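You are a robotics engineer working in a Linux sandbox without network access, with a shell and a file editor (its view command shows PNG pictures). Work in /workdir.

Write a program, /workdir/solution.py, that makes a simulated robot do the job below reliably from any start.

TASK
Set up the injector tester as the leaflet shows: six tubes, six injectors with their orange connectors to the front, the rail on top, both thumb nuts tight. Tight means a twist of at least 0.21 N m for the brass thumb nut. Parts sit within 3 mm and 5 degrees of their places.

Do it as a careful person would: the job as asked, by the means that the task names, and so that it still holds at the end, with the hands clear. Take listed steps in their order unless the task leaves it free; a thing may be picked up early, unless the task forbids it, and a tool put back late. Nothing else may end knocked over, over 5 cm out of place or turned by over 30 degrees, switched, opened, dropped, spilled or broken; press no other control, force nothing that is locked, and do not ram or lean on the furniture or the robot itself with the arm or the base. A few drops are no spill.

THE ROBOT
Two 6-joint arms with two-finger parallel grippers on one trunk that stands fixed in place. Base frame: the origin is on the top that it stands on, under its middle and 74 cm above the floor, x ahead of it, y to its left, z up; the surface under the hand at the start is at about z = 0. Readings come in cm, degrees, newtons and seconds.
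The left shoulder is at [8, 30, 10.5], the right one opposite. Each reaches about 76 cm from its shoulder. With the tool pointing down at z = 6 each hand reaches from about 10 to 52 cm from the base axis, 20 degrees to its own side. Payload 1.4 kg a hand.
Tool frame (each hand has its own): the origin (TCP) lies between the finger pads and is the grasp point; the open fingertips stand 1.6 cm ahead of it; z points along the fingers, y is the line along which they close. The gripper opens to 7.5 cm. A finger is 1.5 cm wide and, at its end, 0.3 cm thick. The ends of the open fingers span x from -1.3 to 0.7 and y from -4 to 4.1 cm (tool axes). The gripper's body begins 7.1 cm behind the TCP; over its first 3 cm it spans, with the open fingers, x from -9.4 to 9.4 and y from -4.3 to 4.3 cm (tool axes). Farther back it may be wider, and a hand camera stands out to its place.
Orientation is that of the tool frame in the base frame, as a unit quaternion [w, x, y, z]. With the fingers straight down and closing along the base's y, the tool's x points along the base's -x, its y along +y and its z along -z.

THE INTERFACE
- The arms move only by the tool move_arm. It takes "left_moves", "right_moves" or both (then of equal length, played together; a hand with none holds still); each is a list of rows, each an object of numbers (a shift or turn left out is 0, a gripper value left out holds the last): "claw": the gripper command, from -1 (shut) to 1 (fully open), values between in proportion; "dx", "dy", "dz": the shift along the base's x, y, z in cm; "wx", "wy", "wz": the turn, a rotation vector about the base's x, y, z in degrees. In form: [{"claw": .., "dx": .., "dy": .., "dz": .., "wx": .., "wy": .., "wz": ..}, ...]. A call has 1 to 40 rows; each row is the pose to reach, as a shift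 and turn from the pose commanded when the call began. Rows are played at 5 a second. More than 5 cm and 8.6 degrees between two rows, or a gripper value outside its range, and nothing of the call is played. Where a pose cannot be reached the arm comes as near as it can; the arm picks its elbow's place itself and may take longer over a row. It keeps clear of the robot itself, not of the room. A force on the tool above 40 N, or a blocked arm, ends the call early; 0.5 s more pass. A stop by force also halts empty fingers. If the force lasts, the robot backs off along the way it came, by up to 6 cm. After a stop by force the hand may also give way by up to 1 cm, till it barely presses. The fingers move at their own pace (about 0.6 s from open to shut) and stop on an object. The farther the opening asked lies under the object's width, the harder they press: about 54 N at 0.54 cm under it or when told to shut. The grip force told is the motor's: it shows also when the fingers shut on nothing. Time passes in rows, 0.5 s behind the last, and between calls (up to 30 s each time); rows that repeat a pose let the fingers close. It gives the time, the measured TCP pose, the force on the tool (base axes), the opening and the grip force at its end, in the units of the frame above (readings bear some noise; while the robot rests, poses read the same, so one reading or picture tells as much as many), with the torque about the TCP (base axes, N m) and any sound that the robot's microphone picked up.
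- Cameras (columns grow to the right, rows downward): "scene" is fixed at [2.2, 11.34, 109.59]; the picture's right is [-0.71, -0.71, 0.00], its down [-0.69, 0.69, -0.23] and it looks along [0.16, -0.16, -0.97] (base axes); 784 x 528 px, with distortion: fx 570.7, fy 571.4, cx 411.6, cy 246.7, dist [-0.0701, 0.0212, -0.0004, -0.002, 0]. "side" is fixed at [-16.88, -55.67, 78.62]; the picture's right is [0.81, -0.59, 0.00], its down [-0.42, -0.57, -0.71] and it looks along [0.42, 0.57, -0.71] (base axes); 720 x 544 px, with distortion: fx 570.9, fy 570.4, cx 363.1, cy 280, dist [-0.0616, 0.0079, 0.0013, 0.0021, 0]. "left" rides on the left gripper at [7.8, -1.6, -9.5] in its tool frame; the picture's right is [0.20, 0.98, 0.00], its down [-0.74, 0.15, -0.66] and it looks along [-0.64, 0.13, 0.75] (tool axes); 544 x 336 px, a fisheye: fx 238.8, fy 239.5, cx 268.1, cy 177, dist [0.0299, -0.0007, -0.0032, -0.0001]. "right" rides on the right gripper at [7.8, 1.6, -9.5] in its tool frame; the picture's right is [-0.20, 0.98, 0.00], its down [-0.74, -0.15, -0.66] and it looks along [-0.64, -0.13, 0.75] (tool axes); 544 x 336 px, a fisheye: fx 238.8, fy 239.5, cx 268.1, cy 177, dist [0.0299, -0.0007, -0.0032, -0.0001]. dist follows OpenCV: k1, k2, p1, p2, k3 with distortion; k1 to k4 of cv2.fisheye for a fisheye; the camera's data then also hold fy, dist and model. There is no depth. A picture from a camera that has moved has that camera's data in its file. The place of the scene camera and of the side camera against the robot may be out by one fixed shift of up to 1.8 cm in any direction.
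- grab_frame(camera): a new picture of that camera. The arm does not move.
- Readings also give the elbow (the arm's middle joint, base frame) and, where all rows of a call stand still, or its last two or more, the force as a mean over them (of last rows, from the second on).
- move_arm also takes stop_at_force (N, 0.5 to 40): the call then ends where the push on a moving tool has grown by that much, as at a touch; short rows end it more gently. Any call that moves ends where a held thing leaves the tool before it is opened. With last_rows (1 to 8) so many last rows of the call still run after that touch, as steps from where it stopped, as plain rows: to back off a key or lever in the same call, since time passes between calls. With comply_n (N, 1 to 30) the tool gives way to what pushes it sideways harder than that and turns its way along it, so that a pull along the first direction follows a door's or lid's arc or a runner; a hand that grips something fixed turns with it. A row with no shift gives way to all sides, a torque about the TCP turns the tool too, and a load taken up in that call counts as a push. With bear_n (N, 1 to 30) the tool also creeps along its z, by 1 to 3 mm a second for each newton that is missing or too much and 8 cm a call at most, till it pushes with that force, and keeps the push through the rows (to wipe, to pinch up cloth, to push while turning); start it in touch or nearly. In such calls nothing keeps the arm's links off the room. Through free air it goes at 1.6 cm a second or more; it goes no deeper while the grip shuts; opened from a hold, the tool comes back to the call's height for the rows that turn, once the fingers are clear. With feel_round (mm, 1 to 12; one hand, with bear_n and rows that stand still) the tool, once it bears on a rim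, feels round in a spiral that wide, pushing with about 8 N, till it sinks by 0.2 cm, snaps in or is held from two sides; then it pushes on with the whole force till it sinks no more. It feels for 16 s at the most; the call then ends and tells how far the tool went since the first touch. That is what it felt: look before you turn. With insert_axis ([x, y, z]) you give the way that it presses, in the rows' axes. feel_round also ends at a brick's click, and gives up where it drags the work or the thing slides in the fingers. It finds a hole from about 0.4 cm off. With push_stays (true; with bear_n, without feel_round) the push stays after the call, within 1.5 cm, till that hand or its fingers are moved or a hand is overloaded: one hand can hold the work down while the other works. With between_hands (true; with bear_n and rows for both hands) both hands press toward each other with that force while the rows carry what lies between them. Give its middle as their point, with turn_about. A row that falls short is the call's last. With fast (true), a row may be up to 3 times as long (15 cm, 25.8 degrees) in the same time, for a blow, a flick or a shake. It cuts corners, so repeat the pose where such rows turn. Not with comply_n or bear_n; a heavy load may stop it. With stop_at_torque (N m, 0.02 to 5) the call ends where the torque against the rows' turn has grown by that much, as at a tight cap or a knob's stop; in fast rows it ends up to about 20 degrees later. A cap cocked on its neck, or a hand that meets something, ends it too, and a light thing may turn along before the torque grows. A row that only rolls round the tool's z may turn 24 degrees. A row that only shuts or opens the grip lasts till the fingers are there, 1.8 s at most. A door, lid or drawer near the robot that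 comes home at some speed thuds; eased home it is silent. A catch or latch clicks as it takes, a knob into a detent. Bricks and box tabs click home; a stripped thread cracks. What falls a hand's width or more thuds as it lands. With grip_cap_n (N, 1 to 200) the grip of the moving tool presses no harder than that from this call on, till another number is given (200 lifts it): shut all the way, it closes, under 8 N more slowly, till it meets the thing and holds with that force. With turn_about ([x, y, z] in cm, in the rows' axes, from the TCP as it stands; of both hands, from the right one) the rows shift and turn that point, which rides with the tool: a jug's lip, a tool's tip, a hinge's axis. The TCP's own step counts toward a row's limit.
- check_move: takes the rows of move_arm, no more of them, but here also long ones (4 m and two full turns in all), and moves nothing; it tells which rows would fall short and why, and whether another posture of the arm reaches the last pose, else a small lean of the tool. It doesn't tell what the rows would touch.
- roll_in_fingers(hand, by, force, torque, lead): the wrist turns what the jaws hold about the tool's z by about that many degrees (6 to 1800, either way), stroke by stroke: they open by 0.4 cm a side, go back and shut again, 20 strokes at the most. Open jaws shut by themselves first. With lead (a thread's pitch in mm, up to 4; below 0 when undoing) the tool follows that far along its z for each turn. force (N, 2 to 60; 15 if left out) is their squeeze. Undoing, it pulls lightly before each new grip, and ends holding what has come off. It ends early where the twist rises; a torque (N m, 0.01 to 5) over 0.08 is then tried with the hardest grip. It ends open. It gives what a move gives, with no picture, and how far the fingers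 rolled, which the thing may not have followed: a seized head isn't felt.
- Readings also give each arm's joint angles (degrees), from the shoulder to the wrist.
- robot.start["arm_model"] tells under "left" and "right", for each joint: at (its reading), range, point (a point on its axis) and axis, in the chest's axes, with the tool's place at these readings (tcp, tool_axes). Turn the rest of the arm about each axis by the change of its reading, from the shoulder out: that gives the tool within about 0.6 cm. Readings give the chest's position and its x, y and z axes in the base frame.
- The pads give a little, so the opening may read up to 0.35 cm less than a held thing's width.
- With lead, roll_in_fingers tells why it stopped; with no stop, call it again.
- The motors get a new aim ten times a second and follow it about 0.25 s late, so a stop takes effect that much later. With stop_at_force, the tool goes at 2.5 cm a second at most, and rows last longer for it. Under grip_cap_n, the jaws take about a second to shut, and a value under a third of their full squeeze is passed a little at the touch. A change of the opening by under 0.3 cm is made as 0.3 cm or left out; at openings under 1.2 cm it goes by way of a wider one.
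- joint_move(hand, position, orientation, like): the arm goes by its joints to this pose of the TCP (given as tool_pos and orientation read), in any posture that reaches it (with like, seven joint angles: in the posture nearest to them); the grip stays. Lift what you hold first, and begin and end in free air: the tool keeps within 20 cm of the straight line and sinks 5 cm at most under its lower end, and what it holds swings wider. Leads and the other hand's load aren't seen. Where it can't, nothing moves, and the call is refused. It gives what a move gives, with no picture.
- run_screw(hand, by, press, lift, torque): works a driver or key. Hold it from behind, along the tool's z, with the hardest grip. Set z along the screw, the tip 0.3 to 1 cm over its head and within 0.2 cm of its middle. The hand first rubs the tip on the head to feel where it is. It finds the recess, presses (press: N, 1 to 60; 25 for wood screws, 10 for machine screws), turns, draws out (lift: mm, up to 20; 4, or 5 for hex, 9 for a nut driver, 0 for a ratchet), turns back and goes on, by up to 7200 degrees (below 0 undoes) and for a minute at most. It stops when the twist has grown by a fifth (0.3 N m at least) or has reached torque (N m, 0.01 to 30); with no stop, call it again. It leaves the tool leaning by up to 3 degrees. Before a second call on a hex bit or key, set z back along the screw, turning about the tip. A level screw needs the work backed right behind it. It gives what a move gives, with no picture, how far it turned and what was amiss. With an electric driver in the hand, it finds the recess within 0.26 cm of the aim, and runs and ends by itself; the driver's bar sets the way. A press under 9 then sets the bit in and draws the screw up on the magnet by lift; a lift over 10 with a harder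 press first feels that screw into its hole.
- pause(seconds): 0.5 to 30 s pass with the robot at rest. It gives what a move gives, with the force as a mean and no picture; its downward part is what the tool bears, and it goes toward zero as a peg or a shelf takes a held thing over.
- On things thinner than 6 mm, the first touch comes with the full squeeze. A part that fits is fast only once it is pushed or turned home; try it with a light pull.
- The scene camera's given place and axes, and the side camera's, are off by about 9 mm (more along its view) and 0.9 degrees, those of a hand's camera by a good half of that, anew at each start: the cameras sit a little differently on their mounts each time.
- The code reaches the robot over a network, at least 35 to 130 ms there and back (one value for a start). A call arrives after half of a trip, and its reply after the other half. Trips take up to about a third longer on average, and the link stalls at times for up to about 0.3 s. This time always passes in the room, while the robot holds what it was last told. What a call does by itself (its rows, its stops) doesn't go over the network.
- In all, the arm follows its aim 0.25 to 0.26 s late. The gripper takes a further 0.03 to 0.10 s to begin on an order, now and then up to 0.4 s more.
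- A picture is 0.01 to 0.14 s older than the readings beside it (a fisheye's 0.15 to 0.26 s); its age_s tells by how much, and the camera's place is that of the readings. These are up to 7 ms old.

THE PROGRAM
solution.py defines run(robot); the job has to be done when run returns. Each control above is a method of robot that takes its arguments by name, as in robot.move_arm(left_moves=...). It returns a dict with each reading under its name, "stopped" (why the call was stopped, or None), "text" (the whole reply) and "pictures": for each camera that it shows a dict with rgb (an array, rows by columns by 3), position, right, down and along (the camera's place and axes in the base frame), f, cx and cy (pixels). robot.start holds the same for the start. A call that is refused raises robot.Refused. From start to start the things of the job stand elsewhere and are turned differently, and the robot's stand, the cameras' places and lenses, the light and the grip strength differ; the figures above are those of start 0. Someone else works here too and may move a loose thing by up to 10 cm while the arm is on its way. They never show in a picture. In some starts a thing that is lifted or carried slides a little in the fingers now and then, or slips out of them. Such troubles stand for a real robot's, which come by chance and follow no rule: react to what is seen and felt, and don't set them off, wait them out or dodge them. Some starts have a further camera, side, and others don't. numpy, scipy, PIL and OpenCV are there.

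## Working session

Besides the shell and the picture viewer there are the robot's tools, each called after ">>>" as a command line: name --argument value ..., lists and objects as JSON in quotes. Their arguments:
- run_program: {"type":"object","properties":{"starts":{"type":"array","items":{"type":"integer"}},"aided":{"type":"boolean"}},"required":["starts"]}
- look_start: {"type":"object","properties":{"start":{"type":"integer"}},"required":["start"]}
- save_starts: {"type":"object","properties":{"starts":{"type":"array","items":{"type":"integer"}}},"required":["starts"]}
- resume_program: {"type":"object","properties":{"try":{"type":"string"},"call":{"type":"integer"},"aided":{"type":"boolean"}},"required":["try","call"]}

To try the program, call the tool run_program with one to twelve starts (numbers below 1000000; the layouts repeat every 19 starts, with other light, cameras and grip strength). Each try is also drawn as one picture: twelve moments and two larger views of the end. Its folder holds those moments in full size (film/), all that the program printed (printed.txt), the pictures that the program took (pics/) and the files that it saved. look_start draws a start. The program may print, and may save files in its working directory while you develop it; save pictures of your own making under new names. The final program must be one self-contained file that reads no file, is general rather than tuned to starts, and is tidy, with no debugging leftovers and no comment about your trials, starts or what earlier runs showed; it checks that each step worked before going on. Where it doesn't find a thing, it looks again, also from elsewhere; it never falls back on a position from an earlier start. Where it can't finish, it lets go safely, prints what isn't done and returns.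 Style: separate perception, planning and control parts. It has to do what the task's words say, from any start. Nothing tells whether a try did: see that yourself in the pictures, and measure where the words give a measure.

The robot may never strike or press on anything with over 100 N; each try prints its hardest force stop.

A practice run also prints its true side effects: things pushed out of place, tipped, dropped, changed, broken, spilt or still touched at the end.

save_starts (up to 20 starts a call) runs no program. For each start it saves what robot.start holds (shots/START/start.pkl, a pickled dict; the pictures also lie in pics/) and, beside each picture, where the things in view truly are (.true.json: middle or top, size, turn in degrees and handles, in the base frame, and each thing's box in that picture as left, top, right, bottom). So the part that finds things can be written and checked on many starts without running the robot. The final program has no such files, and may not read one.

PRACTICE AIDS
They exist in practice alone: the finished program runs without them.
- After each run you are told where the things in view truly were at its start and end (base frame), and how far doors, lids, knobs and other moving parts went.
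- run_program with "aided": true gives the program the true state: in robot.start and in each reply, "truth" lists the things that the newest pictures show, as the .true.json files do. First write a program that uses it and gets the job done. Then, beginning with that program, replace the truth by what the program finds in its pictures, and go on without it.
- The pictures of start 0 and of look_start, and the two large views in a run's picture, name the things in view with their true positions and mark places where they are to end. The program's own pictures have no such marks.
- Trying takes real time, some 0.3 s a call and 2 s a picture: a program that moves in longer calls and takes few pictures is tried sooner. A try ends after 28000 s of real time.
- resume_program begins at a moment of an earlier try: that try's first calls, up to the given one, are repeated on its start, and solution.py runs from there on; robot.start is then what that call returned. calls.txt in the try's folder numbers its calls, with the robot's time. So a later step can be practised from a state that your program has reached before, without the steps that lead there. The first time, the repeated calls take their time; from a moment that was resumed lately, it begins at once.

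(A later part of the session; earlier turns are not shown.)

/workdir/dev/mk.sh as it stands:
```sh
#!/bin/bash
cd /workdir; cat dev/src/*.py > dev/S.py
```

```bash
cd /workdir/dev/src; cat 75_eyes.py 78_scout.py
```

```text
# ======================================================================================
# Control: taking pictures and keeping the bench up to date
# ======================================================================================

BENCH_AREA = (2, -82), (72, 86)


class Sight:
    """A hand's picture, the grippers and loads that may stand in its way, and the tool's pose with its covariance."""

    def __init__(self, picture, screens, tool, cov):
        self.picture, self.screens, self.tool, self.cov = picture, screens, tool, cov

    def doubt(self, pose):
        """Covariance that the camera's uncertain place adds to what the picture tells about a pose."""
        carry = adjoint(inverse(pose) @ self.tool)
        return carry @ self.cov @ carry.T


class Eyes:
    """Takes the pictures and hands them to perception."""

    def __init__(self, rig, bench):
        self.rig, self.bench = rig, bench
        self.scene_in_stand = None
        self.lenses = {}

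    def hide_arms(self, picture, arms):
        """Leave out what some arms hide. Returns their grippers and loads."""
        screens = []
        for arm in arms:
            picture.cover(np.vstack(arm_balls(arm.hand, arm.joints, arm.tool)) * [1, 1, 1, 1.2])
            screens += arm.bodies(arm.tool)
        return screens

    def scene(self):
        """A top view of the whole bench, and what stands in its way."""
        pose = None if self.scene_in_stand is None else self.bench.stand.pose @ self.scene_in_stand
        picture = self.rig.picture("scene", pose)
        screens = self.hide_arms(picture, self.rig.arms.values())
        return TopView(picture, *BENCH_AREA), screens

    def find_stand(self, arm=None):
        """Find the stand in the scene picture, or in that of an arm, and start the calibration from there."""
        view, screens = self.scene()
        scene_pose = view.picture.pose
        if arm:
            view = TopView(self.rig.picture(arm.hand, arm.tool @ arm.mount), *BENCH_AREA)
        match = max(find(view, STANDS, screens, rise=1.0), key=lambda m: m.quality * m.count, default=None)
        if match is None or match.quality < 0.5:
            return False
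        self.rig.calibration.restart(match.pose)
        self.scene_in_stand = inverse(match.pose) @ scene_pose
        return True

    def survey(self, upset, kinds=KINDS):
        """Bring the loose things up to date from the scene picture."""
        view, screens = self.scene()
        self.bench.take_in(view, screens, kinds, upset, 0.3)
        note('survey', [(t.kind.name[:3], t.trust, *pz(t.pose)[[0, 1, 4]].round().astype(int).tolist()) for t in self.bench.things])  #D
        overlay('survey', view.picture, self.bench.obstacles(), screens, 1.5)  #D

    def find_mount(self, arm):
        """Find how the camera sits on the hand from the outline of the fingers."""
        design = camera_mount(arm.hand)
        picture = self.rig.picture(arm.hand)
        picture.pose = design
        match = fit_outline(picture, arm.bodies(np.eye(4)), [], design, spread(np.array([0.3, 0.3, 0.55]), 0.35))
        arm.mount = design @ inverse(match.pose) @ design
        note('mount', match.quality, tw(design, arm.mount))  #D
        return match.quality > 0.7

    def look(self, arm, strained=False):
        """Take a hand's picture, and trim the tool's pose where it shows the stand.

        The calibration learns from it too, unless the arm is strained by a touch or by the rail's weight.
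        """
        arm.trim = np.eye(4)
        calibration, tool = self.rig.calibration, arm.tool
        strained = strained or (arm.load is not None and arm.load.kind is RAILS)
        picture = self.rig.picture(arm.hand, tool @ arm.mount)
        others = self.hide_arms(picture, [self.rig.other(arm)])
        landmarks, keys = self.bench.landmarks()
        screens = others + arm.bodies(tool) + self.bench.bodies(*keys)
        cov = calibration.uncertainty(arm.hand, arm.joints) + strained * spread(0.12, 0.4)
        for scale in (1, 4):
            match = fit_outline(picture, landmarks, screens, tool, scale * cov)
            if match.count < 80:
                break
            note('look', arm.hand, match.count, match.quality, tw(tool, tool @ inverse(match.pose) @ tool))  #D
            if match.quality > 0.5:
                in_stand = inverse(calibration.stand) @ tool @ inverse(match.pose) @ tool
                if not strained:
                    calibration.add(arm.hand, arm.joints, in_stand, match.information)
                arm.trim = inverse(arm.tool) @ calibration.stand @ in_stand
                cov = match.cov
                break
        picture.pose = arm.tool @ arm.mount
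        return Sight(picture, others + arm.bodies(arm.tool), arm.tool, cov)

    def preview(self, arm, tool):
        """A stand-in for the picture that a hand would take at a tool pose."""
        if arm.hand not in self.lenses:
            self.lenses[arm.hand] = self.rig.picture(arm.hand)
        picture = self.lenses[arm.hand]
        picture.pose, picture.open[:] = tool @ arm.mount, 1
        self.hide_arms(picture, [self.rig.other(arm)])
        return picture

    def look_around(self, sight, point, kinds, reach=15):
        """Bring the things near a point up to date from a hand's picture."""
        self.bench.take_in(TopView(sight.picture, point[:2] - reach, point[:2] + reach), sight.screens, kinds, PROPPED)
        note('around', point, [(t.kind.name[:3], t.trust, *pz(t.pose).round(1).tolist()) for t in self.bench.things if t.kind in kinds])  #D
        overlay('around', sight.picture, self.bench.obstacles(), sight.screens)  #D

    def locate(self, sight, body, cov, *without):
        """Fit one body in a sight; without names it among the bench's things."""
        return fit_body(sight.picture, body.shape, body.pose, cov + sight.doubt(body.pose),
                        sight.screens + self.bench.obstacles(*without))

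    def see_again(self, sight, thing, shift, lenience=0.0):
        """Look for a loose thing within about shift of its pose, and bring that up to date if it is there."""
        kind, upright = thing.kind, tilt_of(thing.pose) < 0.1
        expected = Body(thing.shape, make_pose(thing.position, rot_z(yaw_of(thing.pose))) if upright else thing.pose)
        turn = 120 * shift / kind.size
        spin = 0.01 if kind in (TUBES, NUTS) else turn
        yaw = spin if abs(thing.pose[2, 2]) > 0.99 else turn
        covs = [on_bench(expected.pose, scale * shift, scale * yaw, 0.1 + 0.1 * scale * shift) for scale in (0.6, 1.6)]
        match = max((self.locate(sight, expected, cov, thing) for cov in covs), key=lambda match: match.quality)
        if kind.rests[PROPPED] and not upright:
            free = self.locate(sight, expected, spread(shift, 0.7 * np.array([turn, turn, spin])), thing)
            match = free if free.quality > match.quality + 0.04 else match
        note('  see', thing.kind.name, thing.trust, match.quality, match.count, match.share, tw(thing.pose, match.pose))  #D
        if is_seen(kind, match, lenience):
            thing.pose = match.pose
        return match

    def examine(self, sights, thing):
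        """Find the way of resting that suits all of some near sights of a thing best. Returns whether it is there."""
        kind, middle, poses = thing.kind, thing.middle, []
        for sight in sights:
            view = TopView(sight.picture, middle[:2] - kind.size - 3, middle[:2] + kind.size + 3)
            poses += [match.pose for match in self.bench.matches(view, sight.screens, kind, PROPPED, near=middle)]
            poses.append(self.see_again(sight, thing, 0.7).pose)
        fits = [[self.locate(sight, Body(kind.shape, pose), on_bench(pose, 0.15, 3, 0.07, 0.5), thing) for sight in sights]
                for pose in poses]
        merits = [np.mean([match.quality for match in matches]) - RARITY[kind.upset(pose)]
                  for pose, matches in zip(poses, fits)]
        thing.pose, matches = poses[np.argmax(merits)], fits[np.argmax(merits)]
        note('examine', kind.name, np.array(merits), [round(tilt_of(p) / DEG) for p in poses], pz(thing.pose), tr(kind.name, thing.surface.mean(0)))  #D
        return any(is_seen(kind, match) for match in matches) and all(
            match.quality > 0.45 or match.share < 0.5 for match in matches)

    def measure_load(self, arm, sight):
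        """Find how the part sits in the fingers, where it may have slid. Returns whether it was seen there."""
        load, tool = arm.load, arm.tool
        load.pose = between_pads(load.pose)
        gripper, part = arm.bodies(tool)
        spin = np.r_[0, 0, 0, load.pose[:3, 2]] * (DEG if load.kind in (INJECTORS, RAILS) else 0)
        best, seen = None, False
        for shift, pitch, turn, least in ((0.08, 0.7, 2, 0.3), (0.35, 4, 5, 0.42), (0.7, 12, 12, 0.5)):
            cov = spread(np.array([shift, 0.03, shift]), np.array([load.grip.rock, pitch, load.grip.rock]))
            match = fit_outline(sight.picture, [part], [gripper] + self.bench.obstacles(), tool,
                                cov + np.outer(spin, spin) * turn**2)
            note('  load', shift, match.quality, match.count, tw(tool, match.pose))  #D
            if best is None or match.quality > best.quality + 0.04:
                best, seen = match, match.quality > least
            elif best.quality > 0.7:
                break
        if seen:
            load.pose, load.cov = inverse(tool) @ best.pose @ load.pose, best.cov
        overlay('load', sight.picture, [*arm.bodies(tool), *self.bench.obstacles()])  #D
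        return seen

    def watch_load(self, arm, sight):
        """After measure_load, correct the part's pose by where the other hand's camera sees it."""
        view = self.look(self.rig.other(arm))
        in_hand = 4 * arm.load.cov + spread(0.06, 0.3)
        both = sight.cov + in_hand + view.doubt(arm.tool)
        screens = [body for body in view.screens if body.shape is not arm.load.shape] + self.bench.obstacles()
        match = max([fit_outline(view.picture, arm.bodies(arm.tool)[1:], screens, arm.tool, scale * both)
                     for scale in (0.3, 1, 3)], key=lambda match: match.quality)
        note('watch', match.quality, match.count, tw(arm.tool, match.pose))  #D
        if match.quality > 0.66:
            pull = np.linalg.solve(both, twist_between(arm.tool, match.pose))
            arm.trim, arm.load.pose = arm.trim @ from_twist(sight.cov @ pull), from_twist(in_hand @ pull) @ arm.load.pose
        overlay('watch', view.picture, [*arm.bodies(arm.tool), *self.bench.obstacles()])  #D

    def check_part(self, sight, kind, slot, least=0.55, spin_deg=3.5):
        """Look for a part at its seat. Returns the match, and whether it shows the part in place."""
        expected = self.bench.part(kind, slot)
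        turn = 4 if kind is INJECTORS else 0.01
        tilt = min(0.7, 7 / kind.size)
        match, loose = [self.locate(sight, expected, cov, (kind, slot)) for cov in (
            spread(0.07, np.array([tilt, 0.7, turn])),
            spread(np.array([0.2, 0.2, 0.6]), np.array([4 * tilt, 3, 3 * turn])))]
        if loose.quality > match.quality + 0.08:
            match = loose
        miss = twist_between(expected.pose, match.pose)
        note('check', kind.name, slot, match.quality, match.count, match.share, 'LOOSE' if match is loose else '', tw(expected.pose, match.pose), tr(kind.name, transform(match.pose, kind.middle)))  #D
        return match, bool(match.quality > least and match.share > 0.3 and abs(miss[5]) < spin_deg * DEG
                           and np.linalg.norm(miss[:3]) < 0.27 and np.linalg.norm(miss[3:]) < 3.5 * DEG)


# ======================================================================================
# Control: going about and looking
# ======================================================================================

CRUISE = 11.5


class Scout:
    """Leads the arms about the bench, and takes their cameras to where something has to be looked at."""

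    def __init__(self, rig, bench, eyes):
        self.rig, self.bench, self.eyes = rig, bench, eyes
        self.seeds = itertools.count()
        self.vain_searches = 0

    def try_travel(self, arm, pose, height=CRUISE):
        """Go to a pose if there is a free way."""
        way = self.rig.space(arm, self.bench.obstacles(), load=arm.load).way(arm.tool, pose, height)
        if way:
            arm.move(way)
            arm.trim = np.eye(4)
        return way is not None

    def travel(self, arm, pose):
        """Go to a pose; an arm that is hemmed in first feels its way upward."""
        for _ in range(3):
            if self.try_travel(arm, pose):
                return
            arm.follow(straight(arm.tool, shifted(arm.tool, 2 * UP)), stop_at_force=15)
        raise Trouble(f"there is no free way for the {arm.hand} arm")

    def park(self, arm):
        if np.linalg.norm(arm.tool[:3, 3] - park_pose(arm.hand)[:3, 3]) > 5:
            self.travel(arm, park_pose(arm.hand))

    def post(self, arm, point, distances, slopes_deg, lowest, merit, obstacles=()):
        """Take an arm's camera to the best of some places from which it sees a point. Returns whether it got there."""
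        space = self.rig.space(arm, self.bench.obstacles() + list(obstacles), FULL_WIDTH)
        poses = viewpoints(space, point, distances, slopes_deg, lowest, next(self.seeds))
        merits = [merit(pose) for pose in poses]
        note('post', arm.hand, len(poses), max(merits, default=0))  #D
        if not any(merits[k] > 0 and self.try_travel(arm, poses[k]) for k in np.argsort(merits)[:-4:-1]):
            return False
        if arm.width < FULL_WIDTH - 0.5:
            arm.open()
        return True

    def calibrate(self, arm):
        """Look at the stand from several places, each time from where the arm is least well known."""
        calibration = self.rig.calibration

        def merit(tool):
            joints = calibration.joints(arm.hand, tool)
            if not calibration.count(arm.hand):
                return joint_slack(joints)
            return np.linalg.det(calibration.uncertainty(arm.hand, joints))

        for attempt in range(9):
            point = transform(calibration.stand, [0, (0, 5, -5)[attempt % 3], 3])
            if calibration.count(arm.hand) < 6 and self.post(arm, point, (20, 36), (20, 65), CRUISE + 2, merit):
                self.eyes.look(arm)

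    def post_watcher(self, arm):
        """Bring the other hand's camera to where it sees this hand's part from another side, if it can."""
        watcher, (gripper, part) = self.rig.other(arm), arm.bodies(arm.tool)

        def merit(tool):
            screens = [gripper, Body(gripper_shape(watcher.hand, FULL_WIDTH), tool)]
            return side_view_merit(self.eyes.preview(watcher, tool), part, screens, (arm.tool @ arm.mount)[:3, 3])

        return self.post(watcher, part.position, (20, 40), (35, 85), 6, merit, arm.bodies(shifted(arm.tool, -5 * UP)))

    def view(self, body, slopes_deg, without=None, beside=None):
        """A near and open sight of a body from one of the hands, or None.

        without names the body among the bench's things; beside is an earlier sight from which this one should differ.
        """
        point = body.surface.mean(0)
        for arm in sorted(self.rig.arms.values(), key=lambda arm: abs(np.linalg.norm(point - arm_base(arm.hand)) - 36)):
            def merit(tool):
                screens = [Body(gripper_shape(arm.hand, FULL_WIDTH), tool), *self.bench.obstacles(without)]
                return near_view_merit(self.eyes.preview(arm, tool), body, screens, beside and beside.picture)

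            self.park(self.rig.other(arm))
            if self.post(arm, point, (17, 34), slopes_deg, CRUISE, merit):
                return self.eyes.look(arm)
        return None

    def settle_doubt(self, thing):
        """Look at a thing from near and from two sides; it is confirmed, found nearby or forgotten."""
        sight = self.view(thing, (10, 50), thing) or self.view(thing, (0, 75), thing)
        if sight is None and thing.kind not in SEAT_Z:
            thing.trust = BELIEVED
            return
        sights = sight and [sight, *filter(None, [self.view(thing, (10, 65), thing, sight)])]
        if sight and self.eyes.examine(sights, thing) and not self.bench.has_twin(thing):
            thing.trust = CONFIRMED
            overlay('sure', sight.picture, self.bench.obstacles(), sight.screens)  #D
            return
        self.bench.things.remove(thing)
        if sight:
            self.eyes.look_around(sight, thing.middle, self.bench.missing())

    def settle_doubts(self):
        for _ in range(12):
            if doubted := [thing for thing in self.bench.things if thing.trust == DOUBTED]:
                self.settle_doubt(doubted[0])

    def search(self, origin):
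        """Look all over the bench for the things that are missing, first near origin.

        While an arm is out, the scene camera sees what that arm hides when it is parked.
        """
        places = patch((10, 28, 46), self.bench.stand.position[1] + np.arange(-50, 51, 20), 0)
        places = sorted(places, key=lambda place: np.linalg.norm(place[:2] - origin[:2]))
        for count, place in enumerate([origin * [1, 1, 0]] * 2 + places):
            if not self.bench.missing() or self.vain_searches > 2:
                return
            if sight := self.view(Body(HOLDER, make_pose(place)), (0, 45)):
                self.eyes.look_around(sight, place, self.bench.missing())
                if count % 3 == 1:
                    self.eyes.survey(FALLEN, self.bench.missing())
                self.settle_doubts()
        self.vain_searches += 1

    def inspect(self, keys):
        """Look at placed parts from up to four places. Returns the best match for each that never shows in place."""
        matches, sight = {key: [] for key in keys}, None
        for key in [key for key in keys for _ in range(4)]:
            if key in matches and (sight := self.view(self.bench.part(*key), (45, 85), key, sight)):
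                for other in list(matches):
                    # Faint matches count if they keep agreeing and no better one shows the part elsewhere.
                    faint = [match.quality for match in matches[other] if match.share > 0.3]
                    least = np.clip(max(faint) - 0.08, 0.36, 0.55) if len(faint) > 1 else 0.55
                    match, seated = self.eyes.check_part(sight, *other, least)
                    matches[other].append(match)
                    if seated:
                        del matches[other]
                overlay('inspect', sight.picture, self.bench.obstacles(), sight.screens)  #D
        return {key: max(seen, key=lambda match: match.quality) for key, seen in matches.items() if seen}
```

```bash
cd /workdir/dev/src; cat 80_carry.py 85_nuts.py
```

```text
# ======================================================================================
# Control: carrying parts
# ======================================================================================

class Carrier:
    """Carries out one transfer: picks a part up, carries it and puts it down."""

    def __init__(self, scout, plan):
        self.scout, self.bench, self.eyes, self.plan = scout, scout.bench, scout.eyes, plan
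        self.arm, self.kind = scout.rig.arms[plan.hold.hand], plan.hold.kind
        self.goal_in_stand = None
        self.watched = False

    def run(self):
        """Returns the part as a loose thing at its new pose."""
        try:
            self.pick()
            return self.put([self.plan.target])
        except Trouble as trouble:  #D
            note('CARRY TROUBLE', trouble, snd(self.scout.rig.readings))  #D
            raise  #D
        finally:
            if self.arm.holds:
                self.put_back()
            self.arm.load = None

    def sight_things(self, wanted):
        """Bring the poses of the wanted thing and of those around it up to date."""
        sight = self.eyes.look(self.arm)
        near = [thing for thing in self.bench.things if thing.distance([wanted.middle])[0] < 14]
        for thing in sorted(near, key=lambda thing: np.linalg.norm(thing.middle - sight.picture.pose[:3, 3])):
            match = self.eyes.see_again(sight, thing, 0.5)
            if thing is wanted:
                gone = match.quality < 0.35 if thing.trust == CONFIRMED else not is_seen(thing.kind, match)
            else:
                gone = thing.trust != CONFIRMED and match.share > 0.7 and match.quality < 0.35
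            if gone:
                thing.trust = DOUBTED
        overlay('pick', sight.picture, self.bench.obstacles(), sight.screens)  #D
        if any(thing.trust == DOUBTED for thing in near):
            raise Trouble("something is not where it was")

    def pick(self):
        arm, plan, thing = self.arm, self.plan, self.plan.origin.thing
        self.scout.park(self.scout.rig.other(arm))
        if arm.width > plan.pick.width + 1:
            arm.open(plan.pick.width)
        self.scout.travel(arm, shifted(plan.pick.tool, plan.pick.back))
        arm.open(plan.pick.width)
        self.sight_things(thing)
        plan.origin = Station(self.bench, self.kind, thing.pose, thing, [plan.pick.width - plan.hold.grip.width])
        stance = plan.origin.stance_at(plan.hold, plan.in_part, 0, [plan.pick.back])
        if stance is None:
            raise Trouble(f"there is no room to take the {self.kind.name} as planned")
        if np.linalg.norm(stance.tool[:3, 3] + stance.back - arm.tool[:3, 3]) > 0.3 * plan.origin.plays[0]:
            arm.move_to(shifted(stance.tool, 0.9 * stance.back))
        arm.move_to(stance.tool)
        for _ in range(2):
            self.eyes.see_again(self.eyes.look(arm), thing, 0.2, 0.3)
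            if np.linalg.norm((thing.pose @ plan.in_part)[:3, 3] - arm.tool[:3, 3]) < 0.15:
                break
            arm.settle(thing.pose @ plan.in_part, 0.12)
        load = Load(plan.hold, inverse(arm.tool) @ thing.pose)
        arm.open(0)
        note('gripped', arm.width, arm.force, arm.reading('grasp_force'))  #D
        if not load.grip.is_felt(arm.width):
            thing.trust = DOUBTED
            arm.open(stance.width)
            arm.move_to(shifted(arm.tool, stance.back))
            raise Trouble(f"the fingers missed the {self.kind.name}")
        self.bench.things.remove(thing)
        arm.load = load
        arm.move_to(shifted(arm.tool, (plan.origin.entry + HOVER) * UP))
        self.sight_load()

    def sight_load(self, strained=False):
        """Bring the held part's pose up to date."""
        sight = self.eyes.look(self.arm, strained)
        if not (self.arm.holds and self.eyes.measure_load(self.arm, sight)):
            raise Trouble(f"the {self.kind.name} is not in the fingers as it should be")
        if self.watched:
            self.eyes.watch_load(self.arm, sight)
        return sight

    def approach(self, stations):
        """Carry the part above the best of some stations. Returns the stance and the entry height there."""
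        arm, hold = self.arm, self.arm.load.hold
        stances = [station.stance(hold) or station.stance(hold, 0) for station in stations]
        stance = cheapest(stances)
        if stance is None:
            raise Trouble(f"there is no room to put the {self.kind.name} down as it is held")
        station = stations[stances.index(stance)]
        self.goal_in_stand = station.to_stand @ stance.tool @ arm.load.pose
        self.scout.travel(arm, shifted(self.goal(), (station.entry + HOVER + 0.5) * UP) @ inverse(arm.load.pose))
        return stance, station.entry

    def goal(self, sight=None):
        """Where the part is to go; for an injector, a sight tells just where the mouth of its tube is."""
        goal = self.bench.stand.pose @ self.goal_in_stand
        if sight and self.kind is INJECTORS and self.bench.is_in_stand(goal):
            tube = TUBES, int(np.argmin(np.abs(HOLE_Y - self.goal_in_stand[1, 3])))
            match = self.eyes.locate(sight, self.bench.part(*tube), spread(0.04, np.array([0.6, 0.6, 0.01])), tube)
            if match.quality > 0.6:
                goal[:2, 3] = transform(match.pose, 10 * UP)[:2]
        return goal

    def height_over(self, goal):
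        return (self.arm.tool @ self.arm.load.pose)[2, 3] - goal[2, 3]

    def align(self, height):
        """Bring the held part straight above its goal. Returns the goal as last seen."""
        arm, turn = self.arm, (0.3 if self.kind is RAILS else 1.2) * DEG
        for _ in range(4):
            goal = self.goal(self.sight_load())
            above, part = shifted(goal, height * UP), arm.tool @ arm.load.pose
            miss = (part[:3, 3] - above[:3, 3]) * [1, 1, 0.2]
            note('align', tw(above, part), tr(self.kind.name, arm.tool[:3, 3]))  #D
            if np.linalg.norm(miss) < 0.13 and np.linalg.norm(twist_between(above, part)[3:]) < 1.5 * turn:
                break
            arm.settle(above @ inverse(arm.load.pose), 0.1, turn)
        return goal

    def lower(self, goal, entry, push):
        """Lower the held part, in short steps where it enters and comes home, until it bears push; then ease off."""
        arm, least, stalls = self.arm, np.inf, []
        for _ in range(30):
            height = self.height_over(goal)
            if height < -0.05 or len(stalls) > 4:
                break
            step = 0.9 if 1.5 < height < entry - 0.5 else min(0.35, height + 0.2)
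            stopped = arm.creep(shifted(goal, height * UP) @ inverse(arm.load.pose), step, stop_at_force=22)
            note('  down', tw(goal, arm.tool @ arm.load.pose), arm.force, stopped or '')  #D
            short = step - height + self.height_over(goal)
            stalls = stalls + [0 if stopped else short] if short > 0.5 * step else []
            if not stalls:
                least = min(least, arm.force[2])
            if not arm.holds or (stalls and stopped) or arm.force[2] > min(least + push + 6 * (not stalls), 28):
                break
        if sum(stalls) > 0.1:
            arm.creep(arm.tool, -0.7 * sum(stalls))

    def put(self, stations):
        """Put the held part down at one of some stations; if it does not go in, the other hand comes to watch."""
        stance, entry = self.approach(stations)
        for attempt, aside in enumerate([0 * UP, 0 * UP, *circle(0.15, 0, 4)]):
            if attempt == (self.kind is not RAILS) and self.bench.is_in_stand(self.goal()):
                self.watched = self.scout.post_watcher(self.arm)
            goal = shifted(self.align(entry + HOVER), aside)
            self.lower(goal, entry, min(9 + 3 * attempt, 16))
            self.sight_load(strained=True)
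            note('lowered', attempt, tw(goal, self.arm.tool @ self.arm.load.pose), tr(self.kind.name, self.arm.tool[:3, 3]))  #D
            if self.height_over(goal) < 0.45:
                return self.release(stance)
            self.arm.move_to(shifted(self.arm.tool, (entry + HOVER + 0.6 - self.height_over(goal)) * UP))
        raise Trouble(f"the {self.kind.name} does not go in")

    def release(self, stance):
        """Let go of the part and draw the fingers back. Returns the part as a loose thing."""
        arm = self.arm
        thing = Thing(self.kind, arm.tool @ arm.load.pose, BELIEVED)
        arm.open(stance.width)
        arm.load = None
        self.bench.things.append(thing)
        arm.move_to(shifted(arm.tool, stance.back))
        return thing

    def put_back(self):
        """Set the held part down by touch: where it came from, else on a free place, else right below."""
        arm = self.arm
        try:
            self.scout.park(self.scout.rig.other(arm))
            home = self.plan.origin
            stance, entry = self.approach([home] if home.stance(arm.load.hold, 0) else resting_places(self.bench, self.kind))
            goal = self.goal()
            arm.settle(shifted(goal, (entry + HOVER) * UP) @ inverse(arm.load.pose), 0.1)
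        except Trouble:
            part = arm.bodies(arm.tool)[1]
            stance, entry = Stance(arm.tool, arm.width + 1.5, 3 * UP, 0.0), np.inf
            goal = shifted(part.pose, -part.surface[:, 2].min() * UP)
        with contextlib.suppress(Trouble):
            self.lower(goal, entry, 6)
        self.release(stance).trust = DOUBTED


# ======================================================================================
# Control: turning the nuts
# ======================================================================================

PITCH = 0.125
TIGHT = 0.21
SNUG = 0.15
PROOF = 0.3
FIRM = 0.36
SWING_PLAY = 1.6


class NutTurner:
    """Turns the nut on one stud, stroke by stroke."""

    def __init__(self, scout, slot):
        self.scout, self.bench, self.eyes, self.slot = scout, scout.bench, scout.eyes, slot
        rig, top = scout.rig, self.bench.seat(NUTS, slot)
        self.width = NUT_RIM.width + SWING_PLAY
        spaces = [Space(hand, rig.calibration, self.bench.obstacles((NUTS, slot)), parked_berth(hand), self.width)
                  for hand in HANDS]
        strokes = [stroke for space in spaces
                   for stroke in plan_strokes(space, top, shifted(top, (RAIL_TOP - top[2, 3]) * UP))]
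        if not strokes:
            raise Trouble("no hand can turn the nut")
        self.stroke = max(strokes, key=lambda stroke: stroke.merit)
        self.arm = rig.arms[self.stroke.hand]
        note('stroke', slot, self.stroke.hand, self.stroke.tilt / DEG, self.stroke.headings[[0, -1]] / DEG)  #D

    @property
    def tools(self):
        return self.stroke.tools(self.bench.part(NUTS, self.slot).pose)

    @property
    def index(self):
        """Which of the stroke's poses the tool is nearest to."""
        return int(np.argmax([tool[:3, 1] @ self.arm.tool[:3, 1] for tool in self.tools]))

    @property
    def gap(self):
        return self.bench.part(NUTS, self.slot).position[2] - RAIL_TOP

    def swing_to(self, index):
        """Lead the open fingers round the nut."""
        steps = np.linspace(self.index, index, int(abs(index - self.index) / 1.5) + 2)
        self.arm.move([self.tools[k] for k in steps[1:].round().astype(int)])

    def measure(self):
        """Find how high the nut sits. Returns whether it was seen."""
        sight, nut = self.eyes.look(self.arm), self.bench.part(NUTS, self.slot)
        match = self.eyes.locate(sight, nut, spread(np.array([0.02, 0.02, 0.2]), 0.2), (NUTS, self.slot))
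        note('nut', match.quality, match.pose[2, 3], tr(' nut', nut.position), tr('rail', nut.position))  #D
        if match.quality > 0.35:
            self.bench.put(NUTS, self.slot, max(match.pose[2, 3], RAIL_TOP) - SEAT_Z[NUTS])
        if match.quality < 0.5: overlay('nut', sight.picture, self.bench.obstacles(), sight.screens)  #D
        return match.quality > 0.35

    def arrive(self):
        """Bring the open fingers round the nut. Returns whether it is seen or felt there."""
        middle = self.tools[len(self.tools) // 2]
        self.scout.park(self.scout.rig.other(self.arm))
        self.scout.travel(self.arm, shifted(middle, 3 * UP))
        self.arm.open(self.width)
        seen = self.measure()
        self.arm.move_to(self.tools[len(self.tools) // 2])
        if seen or self.measure():
            return True
        felt = self.shut()
        self.arm.open(self.width)
        return felt

    def shut(self):
        self.arm.open(0)
        return NUT_RIM.is_felt(self.arm.width)

    def leave(self):
        self.swing_to(len(self.tools) // 2)
        self.measure()
        self.arm.move_to(shifted(self.arm.tool, 3 * UP))

    @contextlib.contextmanager
    def gripping(self):
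        """Take the nut at the start of the stroke, and let go of it afterwards."""
        self.swing_to(0)
        self.arm.settle(self.tools[0], 0.18)
        try:
            if not self.shut():
                raise Trouble("the fingers missed the nut")
            yield
        finally:
            self.arm.open(self.width)

    def run_down(self):
        """Turn the nut down until it nearly touches the rail."""
        lead, press = PITCH * self.stroke.angle / (2 * np.pi), 0.1
        while (count := min(5, int((self.gap - 0.08) / lead))) > 0:
            before = self.gap
            for _ in range(count):
                sink = (press if before > 0.55 else lead / 2) * UP
                with self.gripping():
                    stopped = self.arm.follow([shifted(tool, -sink) for tool in self.tools[2::2]], stop_at_torque=0.3)
                    note('turn', self.arm.twist, self.arm.force, stopped or '')  #D
                if stopped:
                    break
            self.measure()
            if stopped and self.gap < 0.25:
                return
            if before - self.gap < 0.3 * count * lead:
                press += 0.1
                if press > 0.55:
                    raise Trouble("the nut does not run down its thread")

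    def idle_twist(self):
        """What the joints' friction adds to the twist, felt on a part of the stroke with open fingers."""
        twists = []
        self.swing_to(0)
        for tool in self.tools[2:11:2]:
            self.arm.move([tool])
            twists.append(self.arm.twist)
        return np.mean(twists[1:])

    def tighten(self, wanted):
        """Turn the nut in short steps until it resists with the wanted twist. Returns the twist that it took."""
        idle, best = self.idle_twist(), 0.0
        for _ in range(12):
            twists, index = [0.0], 0
            with self.gripping():
                while index < len(self.tools) - 1 and min(twists[-2:]) < wanted:
                    goal = min(index + (1 if twists[-1] > 0.7 * wanted else 3), len(self.tools) - 1)
                    self.arm.move(self.tools[index + 1:goal + 1])
                    twists, index = twists + [self.arm.twist - idle], goal
            reached = np.minimum(twists[1:], twists[:-1]).max()
            note('twists', idle, np.array(twists), tr(' nut', self.arm.tool[:3, 3]))  #D
            if reached >= wanted or TIGHT + 0.05 < reached < best + 0.02:
                return max(best, reached)
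            best = max(best, reached)
        raise Trouble("the nut does not get tight")
```

```bash
cd /workdir/dev/src; cat 90_job.py; cat ../hook.py ../p0.py
```

```text
# ======================================================================================
# Control: the job
# ======================================================================================

# The outer places come first, while there is room for the hand beside them.
PLACES = [*[(kind, slot) for kind in (TUBES, INJECTORS) for slot in (0, 5, 1, 4, 2, 3)],
          (RAILS, 0), (NUTS, 0), (NUTS, 1)]
TRIES_PER_STEP = 10


class Job:
    """The steps of the job in their order, and what is done when one of them fails."""

    def __init__(self, robot):
        self.rig = Rig(robot)
        self.bench = Bench(self.rig.calibration)
        self.eyes = Eyes(self.rig, self.bench)
        self.scout = Scout(self.rig, self.bench, self.eyes)
        self.failed_holds = collections.defaultdict(list)
        self.done = set()
        self.last_seen = None
        *parts, rail, left_nut, right_nut = [(self.install, *place) for place in PLACES]
        # One nut that is tightened alone levers the rail up, so both are run down first and tightened by turns.
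        self.steps = [(self.prepare,), *parts, (self.inspect, (INJECTORS,)), rail, (self.inspect, (RAILS, INJECTORS)),
                      left_nut, (self.turn_nut, 0, 0.0), right_nut, (self.turn_nut, 1, SNUG),
                      (self.turn_nut, 0, FIRM), (self.turn_nut, 1, FIRM), (self.turn_nut, 0, PROOF)]

    def prepare(self):
        """Clear the scene camera's view, find the things and calibrate the arms."""
        arms = list(self.rig.arms.values())
        for arm in arms:
            found = self.eyes.find_mount(arm)
            self.fly(arm, park_pose(arm.hand))
            if not found:
                self.eyes.find_mount(arm)
        if not (self.eyes.find_stand() or any(self.seek_stand(arm) for arm in arms)):
            raise Trouble("the stand is not to be seen")
        self.survey_anew()
        for arm in reversed(arms):
            self.scout.calibrate(arm)
            self.scout.park(arm)
        self.survey_anew()
        self.scout.settle_doubts()
        self.scout.search(self.bench.stand.position)

    def fly(self, arm, pose):
        """Go to a pose above everything, as long as it is not known where things are."""
        arm.move(self.rig.space(arm, []).way(arm.tool, pose, STUD_TOP + 3) or [])

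    def seek_stand(self, arm):
        """Look for the stand with a hand's camera from high above the bench."""
        for heading in DEG * np.array([-45, 0]) * SIDE[arm.hand]:
            self.fly(arm, tool_pose(arm_base(arm.hand) + rot_z(heading) @ [36, 0, 17], heading, 30 * DEG))
            if found := self.eyes.find_stand(arm):
                break
        self.fly(arm, park_pose(arm.hand))
        return found

    def survey_anew(self):
        """Take the loose things from the scene picture; they are believed unless there are too many of a kind."""
        self.bench.things.clear()
        self.eyes.survey(STANDING)
        for thing in self.bench.things:
            if len(self.bench.loose(thing.kind)) <= thing.kind.number:
                thing.trust = BELIEVED

    def transfer(self, things, targets, failed):
        """Move one of some things toward one of some stations. Returns the carrier's arm, the thing and its station."""
        plan = plan_transfer(self.bench, things, targets, failed[1:])
        if plan is None:
            for thing in things:
                thing.trust = DOUBTED
            raise Trouble(f"no hand can take a {things[0].kind.name} as it lies")
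        note('== PLAN', plan.hold.kind.name, plan.hold.hand, 'grip', GRIPS[plan.hold.kind].index(plan.hold.grip), plan.cost, pz(plan.origin.part.pose), '->', pz(plan.target.part.pose), plan.pick.tool[:3, 2])  #D
        carrier = Carrier(self.scout, plan)
        try:
            return carrier.arm, carrier.run(), plan.target
        except Trouble:
            failed.append(plan.hold)
            raise
        finally:
            self.last_seen = carrier.arm.tool[:3, 3]

    def install(self, kind, slot):
        """Take a loose part of a kind and put it in its place, or where it can be taken better."""
        bench = self.bench
        if kind in (TUBES, INJECTORS) and (RAILS, 0) in bench.placed:
            bench.loosen(RAILS, 0, bench.part(RAILS, 0).pose)
        if kind is not RAILS and (rails := bench.occupants(RAILS, bench.seat(RAILS, 0))):
            self.transfer(rails, resting_places(bench, RAILS), [])
            return
        if kind in bench.missing() and self.find_lost(kind, slot):
            return
        seat = Station(bench, kind, bench.seat(kind, slot), plays=(1.2, 0.7) if kind is INJECTORS else (0.7,))
        things = [thing for thing in bench.loose(kind) if bench.is_in_stand(thing.pose)] or bench.loose(kind)
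        if not things:
            raise Trouble(f"no loose {kind.name} is to be found")
        arm, thing, station = self.transfer(things, [seat], self.failed_holds[kind, slot])
        if station is seat:
            bench.things.remove(thing)
            bench.put(kind, slot)
            self.check_placing(arm, kind, slot)
        else:
            thing.trust = DOUBTED
            self.scout.settle_doubts()

    def check_placing(self, arm, kind, slot):
        """Check a part from the hand that has just let go of it, which sees best how an injector is turned."""
        sight = self.eyes.look(arm)
        overlay('placed', sight.picture, self.bench.obstacles(), sight.screens)  #D
        match, seated = self.eyes.check_part(sight, kind, slot, spin_deg=2.4)
        if not seated and kind is INJECTORS and match.quality > 0.8:
            self.bench.loosen(kind, slot, match.pose)
        elif seated or kind is RAILS or self.verify([(kind, slot)]):
            return
        raise Trouble(f"the {kind.name} does not sit right")

    def find_lost(self, kind, slot):
        """Search for a lost part. Returns whether it has fallen into its place."""
        origin = self.bench.stand.position if self.last_seen is None else self.last_seen
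        if np.linalg.norm(origin[:2] - self.bench.seat(kind, slot)[:2, 3]) < 4:
            self.bench.put(kind, slot)
            if self.verify([(kind, slot)]):
                return True
        self.scout.search(origin)
        return False

    def verify(self, keys):
        """Whether some placed parts show in their places; those that do not count as loose again."""
        amiss = self.scout.inspect(keys)
        for (kind, slot), match in amiss.items():
            note('NOT SEATED', kind.name, slot)  #D
            self.bench.loosen(kind, slot, match.pose if is_seen(kind, match) else None)
        return not amiss

    def inspect(self, kinds):
        if not self.verify([key for key in self.bench.placed if key[0] in kinds]):
            raise Trouble("a part does not sit right")

    def turn_nut(self, slot, twist):
        turner = NutTurner(self.scout, slot)
        if not turner.arrive():
            self.bench.loosen(NUTS, slot, None)
            raise Trouble("the nut is not on its stud")
        turner.run_down()
        if twist:
            turner.tighten(twist)
        turner.leave()

    def take_stock(self):
        """After a trouble, find out how things stand."""
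        for arm in sorted(self.rig.arms.values(), key=lambda arm: -arm.tool[2, 3]):
            self.scout.park(arm)
        self.eyes.survey(FALLEN)
        self.scout.settle_doubts()

    def open_steps(self):
        """The steps that are still to be done; a part that has come loose opens the checks after it again."""
        steps = []
        for step in self.steps:
            if step[1:] not in self.bench.placed if step[0] == self.install else steps or step not in self.done:
                self.done.discard(step)
                steps.append(step)
        return steps

    def work(self):
        restore(self)  #D
        tries, trouble = collections.Counter(), None
        while (steps := self.open_steps()) and tries[steps[0]] < TRIES_PER_STEP:
            keep(self)  #D
            tries[steps[0]] += 1
            action, *arguments = steps[0]
            try:
                if trouble and action != self.prepare:
                    self.take_stock()
                trouble = None
                action(*arguments)
                self.done.add(steps[0])
            except Trouble as new_trouble:
                trouble = new_trouble
                note('TROUBLE', trouble, snd(self.rig.readings))  #D
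        self.finish(trouble)

    def finish(self, trouble):
        """Take the hands away and tell what is not done."""
        for arm in self.rig.arms.values():
            with contextlib.suppress(Trouble):
                if arm.reading("grasp_force") > 5:
                    arm.open(arm.width + 1.5)
                self.scout.park(arm)
        steps = self.open_steps()
        for action, *arguments in steps:
            if action == self.install:
                print(f"Not done: {arguments[0].name} {arguments[1] + 1} is not in its place.")
        print(f"Not done: the thumb nuts are not both proved tight ({trouble})." if steps else "The tester is set up.")


def run(robot):
    Job(robot).work()




# ---- dev hook ----
import pickle as _pk, time as _tm, traceback as _tb, os as _os
np.set_printoptions(suppress=True,linewidth=170,precision=2)
class _H: log=[]; notes=[]; npic=0; ncall=0; truth=None; replay=None; out='.'; k=0
def note(*a):
    s=f'[{_H.ncall}] '+' '.join(f'{x:.2f}' if isinstance(x,(float,np.floating)) else str(x) for x in a); _H.notes.append(s)
def tw(a,b):
    t=twist_between(a,b); return np.r_[t[:3],t[3:]/DEG]
def pz(p): return np.r_[p[:3,3],yaw_of(p)/DEG,tilt_of(p)/DEG]
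def overlay(tag,pic,bodies,screens=(),sc=2):
    a=cv2.resize((255*np.clip(pic.colours,0,1)).astype(np.uint8)[:,:,::-1],None,fx=sc,fy=sc,interpolation=cv2.INTER_CUBIC)
    o=Outline(pic,bodies,screens,np.eye(4))
    if len(o):
        for p,f,c in zip(o.pixels,*o.edges(2)):
            cv2.circle(a,tuple(int(v) for v in ((p+.5)*sc-.5)*16),10,(0,255,0) if abs(f)<1.2 and c>.15 else (255,0,255),-1,cv2.LINE_AA,4)
    _H.k+=1
    cv2.imwrite(f'{_H.out}/o{_H.ncall:04d}_{tag}.jpg',a[::-1,::-1] if pic.fisheye else a,[1,85])
class _Proxy:
    def __init__(s,robot): s._r=robot; s.start=robot.start; s.Refused=robot.Refused; s._keep('start',{},robot.start,0)
    def _keep(s,name,kw,r,dt):
        r=dict(r); 
        if r.get('pictures'): r['pictures']={c:{**p,'rgb':cv2.imencode('.png',np.asarray(p['rgb']))[1]} for c,p in r['pictures'].items()}
        if r.get('truth'): _H.truth=r['truth']
        _H.log.append((name,kw,r,dt))
    def __getattr__(s,name):
        f=getattr(s._r,name)
        def g(**kw):
            t=_tm.time(); r=f(**kw); _H.ncall+=1; s._keep(name,kw,r,_tm.time()-t); return r
        return g
def _kinds(): return {k.name:k for k in (LEAFLETS,HOLDERS,RAILS,TUBES,INJECTORS,NUTS)}
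def keep(job):
    _pk.dump(dict(cal=job.rig.calibration.__dict__,mounts={h:a.mount for h,a in job.rig.arms.items()},scene=job.eyes.scene_in_stand,placed={(k.name,s):p for (k,s),p in job.bench.placed.items()},gains=job.rig.gains,
      done=[i for i,st in enumerate(job.steps) if st in job.done],last=job.last_seen,things=[(t.kind.name,t.pose,t.trust) for t in job.bench.things]),open(f'{_H.out}/state{_H.ncall:04d}.pkl','wb'))
    open(f'{_H.out}/notes.txt','w').write('\n'.join(_H.notes)+'\n')
def restore(job):
    import base64
    _H.job=job
    if globals().get('_STATE'):
        s=_pk.loads(base64.b64decode(_STATE));K=_kinds();job.rig.calibration.__dict__.update(s['cal']);job.eyes.scene_in_stand=s['scene'];job.rig.gains=s.get('gains',{})
        job.done={job.steps[i] for i in s.get('done',[0])};job.last_seen=s.get('last')
        for h,a in job.rig.arms.items(): a.mount=s['mounts'][h]
        job.bench.placed={(K[k],i):p for (k,i),p in s['placed'].items()};job.bench.things=[Thing(K[t[0]],t[1],t[2] if len(t)>2 else 1) for t in s.get('things',[])]
        if 'left_tool_pos' not in job.rig.readings: job.rig.readings=job.rig.robot.pause(seconds=.5)
    if 'setup' in globals(): setup(job)
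def tr(name,p):
    t=[t for t in _H.truth or [] if name[-4:] in t['name'] and 'holder' not in t['name']]
    t=min(t,key=lambda t:np.linalg.norm(np.array(t['centre'])-p),default=None)
    return t and (t['centre'],t['yaw'],t['tilt'],t['foot_top_z'])
def snd(r): return [l for l in r['text'].split('\n') if not l.startswith(('left_','right_','chest','time_s','stopped in'))and 'allow a turn' not in l]
_run=run
_H.fits=[];_SN={id(globals()[n]):n for n in ('STAND','TUBE','INJECTOR','RAIL','NUT','HOLDER','LEAFLET')}
_gs=gripper_shape
def gripper_shape(h,w):
    s=_gs(h,w);_SN[id(s)]=f'gripper_shape({h!r},{float(w)})';return s
_fo=fit_outline
def fit_outline(picture,bodies,screens,frame,cov):
    m=_fo(picture,bodies,screens,frame,cov)
    if picture.fisheye: _H.fits.append(dict(call=picture.call,pose=picture.pose,gain=picture.colours[100,200]/picture.raw[100,200],bodies=[(_SN.get(id(b.shape)),b.pose) for b in bodies],screens=[(_SN.get(id(b.shape)),b.pose) for b in screens],frame=frame,cov=cov,result=m.pose,q=m.quality))
    return m
_pi=Picture.__init__
def _pinit(s,d): _pi(s,d);s.call=_H.ncall
Picture.__init__=_pinit
def run(robot):
    t=_tm.time()
    try: _run(_Proxy(robot))
    except Exception: note(_tb.format_exc()); print(_tb.format_exc()[-700:])
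    finally:
        note('calls',_H.ncall,'real',_tm.time()-t,'in calls',sum(x[3] for x in _H.log))
        open(f'{_H.out}/notes.txt','w').write('\n'.join(_H.notes)+'\n')
        if not _H.replay: _pk.dump(_H.log,open('log.pkl','wb'));_pk.dump(_H.fits,open('fits.pkl','wb'))
        print('\n'.join(n[:80] for n in _H.notes if ('] TROUBLE' in n or 'NOT SEATED' in n) and 'injected' not in n)[-330:],_H.notes[-1])
```

```bash
cd /workdir/dev; ./mk.sh; cat t_plan.py; cat t_lie.py; cat world.py; cat p12.py
```

```text
from world import *
import sys
def ds(p):
    g=GRIPS[p.hold.kind].index(p.hold.grip);h,t=hd(p.in_part)
    return f"{p.hold.hand[0]}{'' if not g else 'g%d'%g}:{t}"+(f'h{h}' if p.hold.kind in(INJECTORS,RAILS) and h else '')+f'/{p.pick.cost:.0f}+{p.target.stance(p.hold).cost:.0f}'
def solve(b,k,slot,out,only=None):
    for leg in range(5):
        seat=Station(b,k,b.seat(k,slot),plays=(0.7,))
        things=only or b.occupants(k,seat.part.pose) or [t for t in b.loose(k) if b.is_in_stand(t.pose)] or b.loose(k)
        p=plan_transfer(b,things,[seat])
        if p is None: out.append(k.name[:3]+' NONE');b.things.remove(things[0]);break
        out.append(ds(p))
        if p.target is seat: b.things.remove(p.origin.thing);break
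        p.origin.thing.pose=p.target.stance(p.hold).tool@inverse(p.in_part);out[-1]+='>(%d,%d,%d|%d)'%(*p.origin.thing.position,yaw_of(p.origin.thing.pose)/DEG)
    b.put(k,slot)
if __name__=='__main__':
  for s in map(int,sys.argv[1:]):
    b=world(s);out=[];t0=time.time()
    for k,slot in PLACES:
        if slot==0: out.append('|')
        solve(b,k,slot,out)
    print(s,' '.join(out),f'{time.time()-t0:.0f}s',flush=True)
from world import *
import sys
kind={'t':TUBES,'i':INJECTORS,'n':NUTS}[sys.argv[1]]
def chain(b,kind,slot,t):
    out=[]
    for _ in range(4):
        seat=Station(b,kind,b.seat(kind,slot),plays=(1.2,.7) if kind is INJECTORS else (.7,));p=plan_transfer(b,[t],[seat])
        if p is None: return out+['NONE']
        out.append(f'{p.hold.hand[0]}{GRIPS[kind].index(p.hold.grip)}:{p.cost:.0f}')
        if p.target is seat: return out
        t.pose=p.target.part.pose
    return out+['LOOP']
def stage(s,kind):
    b=world(s);own=b.loose(kind)
    for k in (TUBES,INJECTORS,RAILS,NUTS):
        b.things=[t for t in b.things if t.kind is not k]
        for i in range(k.number):
            if k is not kind or (i!=3 and k is not NUTS): b.put(k,i)
        if k is kind: return b,own
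if __name__=='__main__':
  rng=np.random.default_rng(0)
  for s in map(int,sys.argv[2:]):
    b,own=stage(s,kind);res=[];t0=time.time()
    if kind is TUBES:
        st=pickle.load(open(sorted(glob.glob(f'../runs/019_start{s}/state*.pkl'))[-1],'rb'));poses=[t[1] for t in st['things'] if t[0]=='tube' and tilt_of(t[1])>1]
    elif kind is NUTS: poses=[shifted(NUTS.rests[1][0],t.position+rng.normal(size=3)*[1,1,0]) for t in own]
    else:
        h=b.loose(HOLDERS)[0];poses=[]
        while len(poses)<4:
            r=INJECTORS.rests[1][rng.integers(120)];p=shifted(r,h.position+rng.normal(size=3)*[7,7,0]);B=Body(INJECTOR,p)
            if h.distance(B.surface).min()>-.05 and (B.bottom<1 or h.distance([B.surface.mean(0)-2*UP])[0]<-.5): poses.append(p)
    for p in poses:
        t=Thing(kind,p);b.things.append(t);res.append((*t.surface.mean(0)[:2].round().astype(int).tolist(),*chain(b,kind,3 if kind is not NUTS else 0,t)));b.things.remove(t)
    print(s,' '.join(','.join(map(str,r)) for r in res),f'{time.time()-t0:.0f}s',flush=True)
from util import *
NM={'measuring tube':TUBES,'fuel injector':INJECTORS,'red fuel rail':RAILS,'brass thumb nut':NUTS,'injector holder':HOLDERS}
ST={0:(32,0),1:(31.5,5),2:(32,-5),3:(31.5,6),4:(32,-4),5:(31,-5),6:(31.5,5),7:(31.5,5),8:(31,-4),9:(31.5,24.7),10:(31.5,-4.5),11:(31,-5.5),12:(31.5,4.5),13:(21.5,-4.2),14:(31.5,-25),15:(31.5,5),16:(31.5,-4.5),17:(31.5,-5),18:(26,28.9)}
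LF={0:(57,4,7),1:(54,-4,-8),2:(59,-17,3),3:(55,-2,4),4:(57,-9,0),5:(53,2,0),6:(55,16,-7),7:(57,17,1),8:(57,-12,0),9:(57,16,-3),10:(58,-9,-2),11:(59,-5,-2),12:(53,-8,-2),13:(44,-9,-4),14:(53,-30,5),15:(55,10,-4),16:(55,-8,-1),17:(57,-11,5),18:(49,18,2)}
def truepose(t):
    k=NM[t['name']];c=t['centre'];p=make_pose([c[0],c[1],t['foot_top_z'][0]],rot_z((t['yaw']+90)*DEG))
    return p@make_pose([.75,0,0]) if k is INJECTORS else p
def world(s):
    b=Bench(Calibration());b.calibration.restart(make_pose([*ST[s],0]))
    T=json.load(open(f'/workdir/shots/{s}/pics/000_scene.true.json'))['things']
    b.things=[Thing(NM[t['name']],truepose(t)) for t in T if t['name'] in NM]+[Thing(LEAFLETS,make_pose([*LF[s][:2],0],rot_z(LF[s][2]*DEG)))]
    return b
def hd(tool):
    y=tool[:3,1];az=np.arctan2(-y[0],y[1]);return round(az/DEG),round(np.arctan2(tool[:3,2]@[np.cos(az),np.sin(az),0],-tool[2,2])/DEG)

def setup(job):
    rng=np.random.default_rng(int(abs(job.rig.arms['left'].reading('tool_pos').sum())*1000))
    todo={TUBES:1,INJECTORS:1,NUTS:1}
    ap=Carrier.approach
    def approach(self,stations):
        if todo.get(self.kind):
            todo[self.kind]-=1; a=self.arm; h=rng.uniform(1,6.5)
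            way=job.rig.space(a,[],load=a.load).raised(a.tool,job.rig.space(a,[],load=a.load).lowest(a.tool)+h)
            if self.kind is INJECTORS: way=shifted(way,rot_z(rng.uniform(0,7))@[.9,0,1])
            a.move_to(way); a.play([{'dz':1.0,'dx':rng.normal()*.3,'dy':rng.normal()*.3,'claw':2*(a.width+.7)/7.5-1}]*3); a.play([{'dz':1.5}]); a.open(0)
            job.rig.picture('scene'); note('DROPPED',self.kind.name,h,[(t['centre'],t['yaw'],t['tilt']) for t in _H.truth if t['tilt']>3 and self.kind.name[-4:] in t['name']])
            raise Trouble('injected drop')
        return ap(self,stations)
    Carrier.approach=approach
```

```bash
cd /workdir/dev; ./mk.sh; (timeout 560 python3 t_plan.py 0 1 2 3 4 5 6 7 8 9 > /tmp/tp_a.txt 2>&1 &); timeout 560 python3 t_plan.py 10 11 12 13 14 15 16 17 18 > /tmp/tp_b.txt 2>&1; sleep 5; cat /tmp/tp_a.txt /tmp/tp_b.txt | awk '{n=gsub(/NONE/,"NONE"); r=gsub(/>\(/,">("); print $1, "none",n,"regrasps",r,$NF}'
```

```text
0 none 0 regrasps 0 16s
1 none 0 regrasps 0 16s
2 none 0 regrasps 0 13s
3 none 0 regrasps 0 19s
4 none 0 regrasps 0 13s
5 none 0 regrasps 0 18s
6 none 0 regrasps 0 19s
10 none 0 regrasps 0 16s
11 none 0 regrasps 0 14s
12 none 0 regrasps 0 13s
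13 none 0 regrasps 0 15s
14 none 0 regrasps 1 12s
15 none 0 regrasps 0 12s
16 none 0 regrasps 0 14s
17 none 0 regrasps 0 13s
18 none 0 regrasps 0 11s
```

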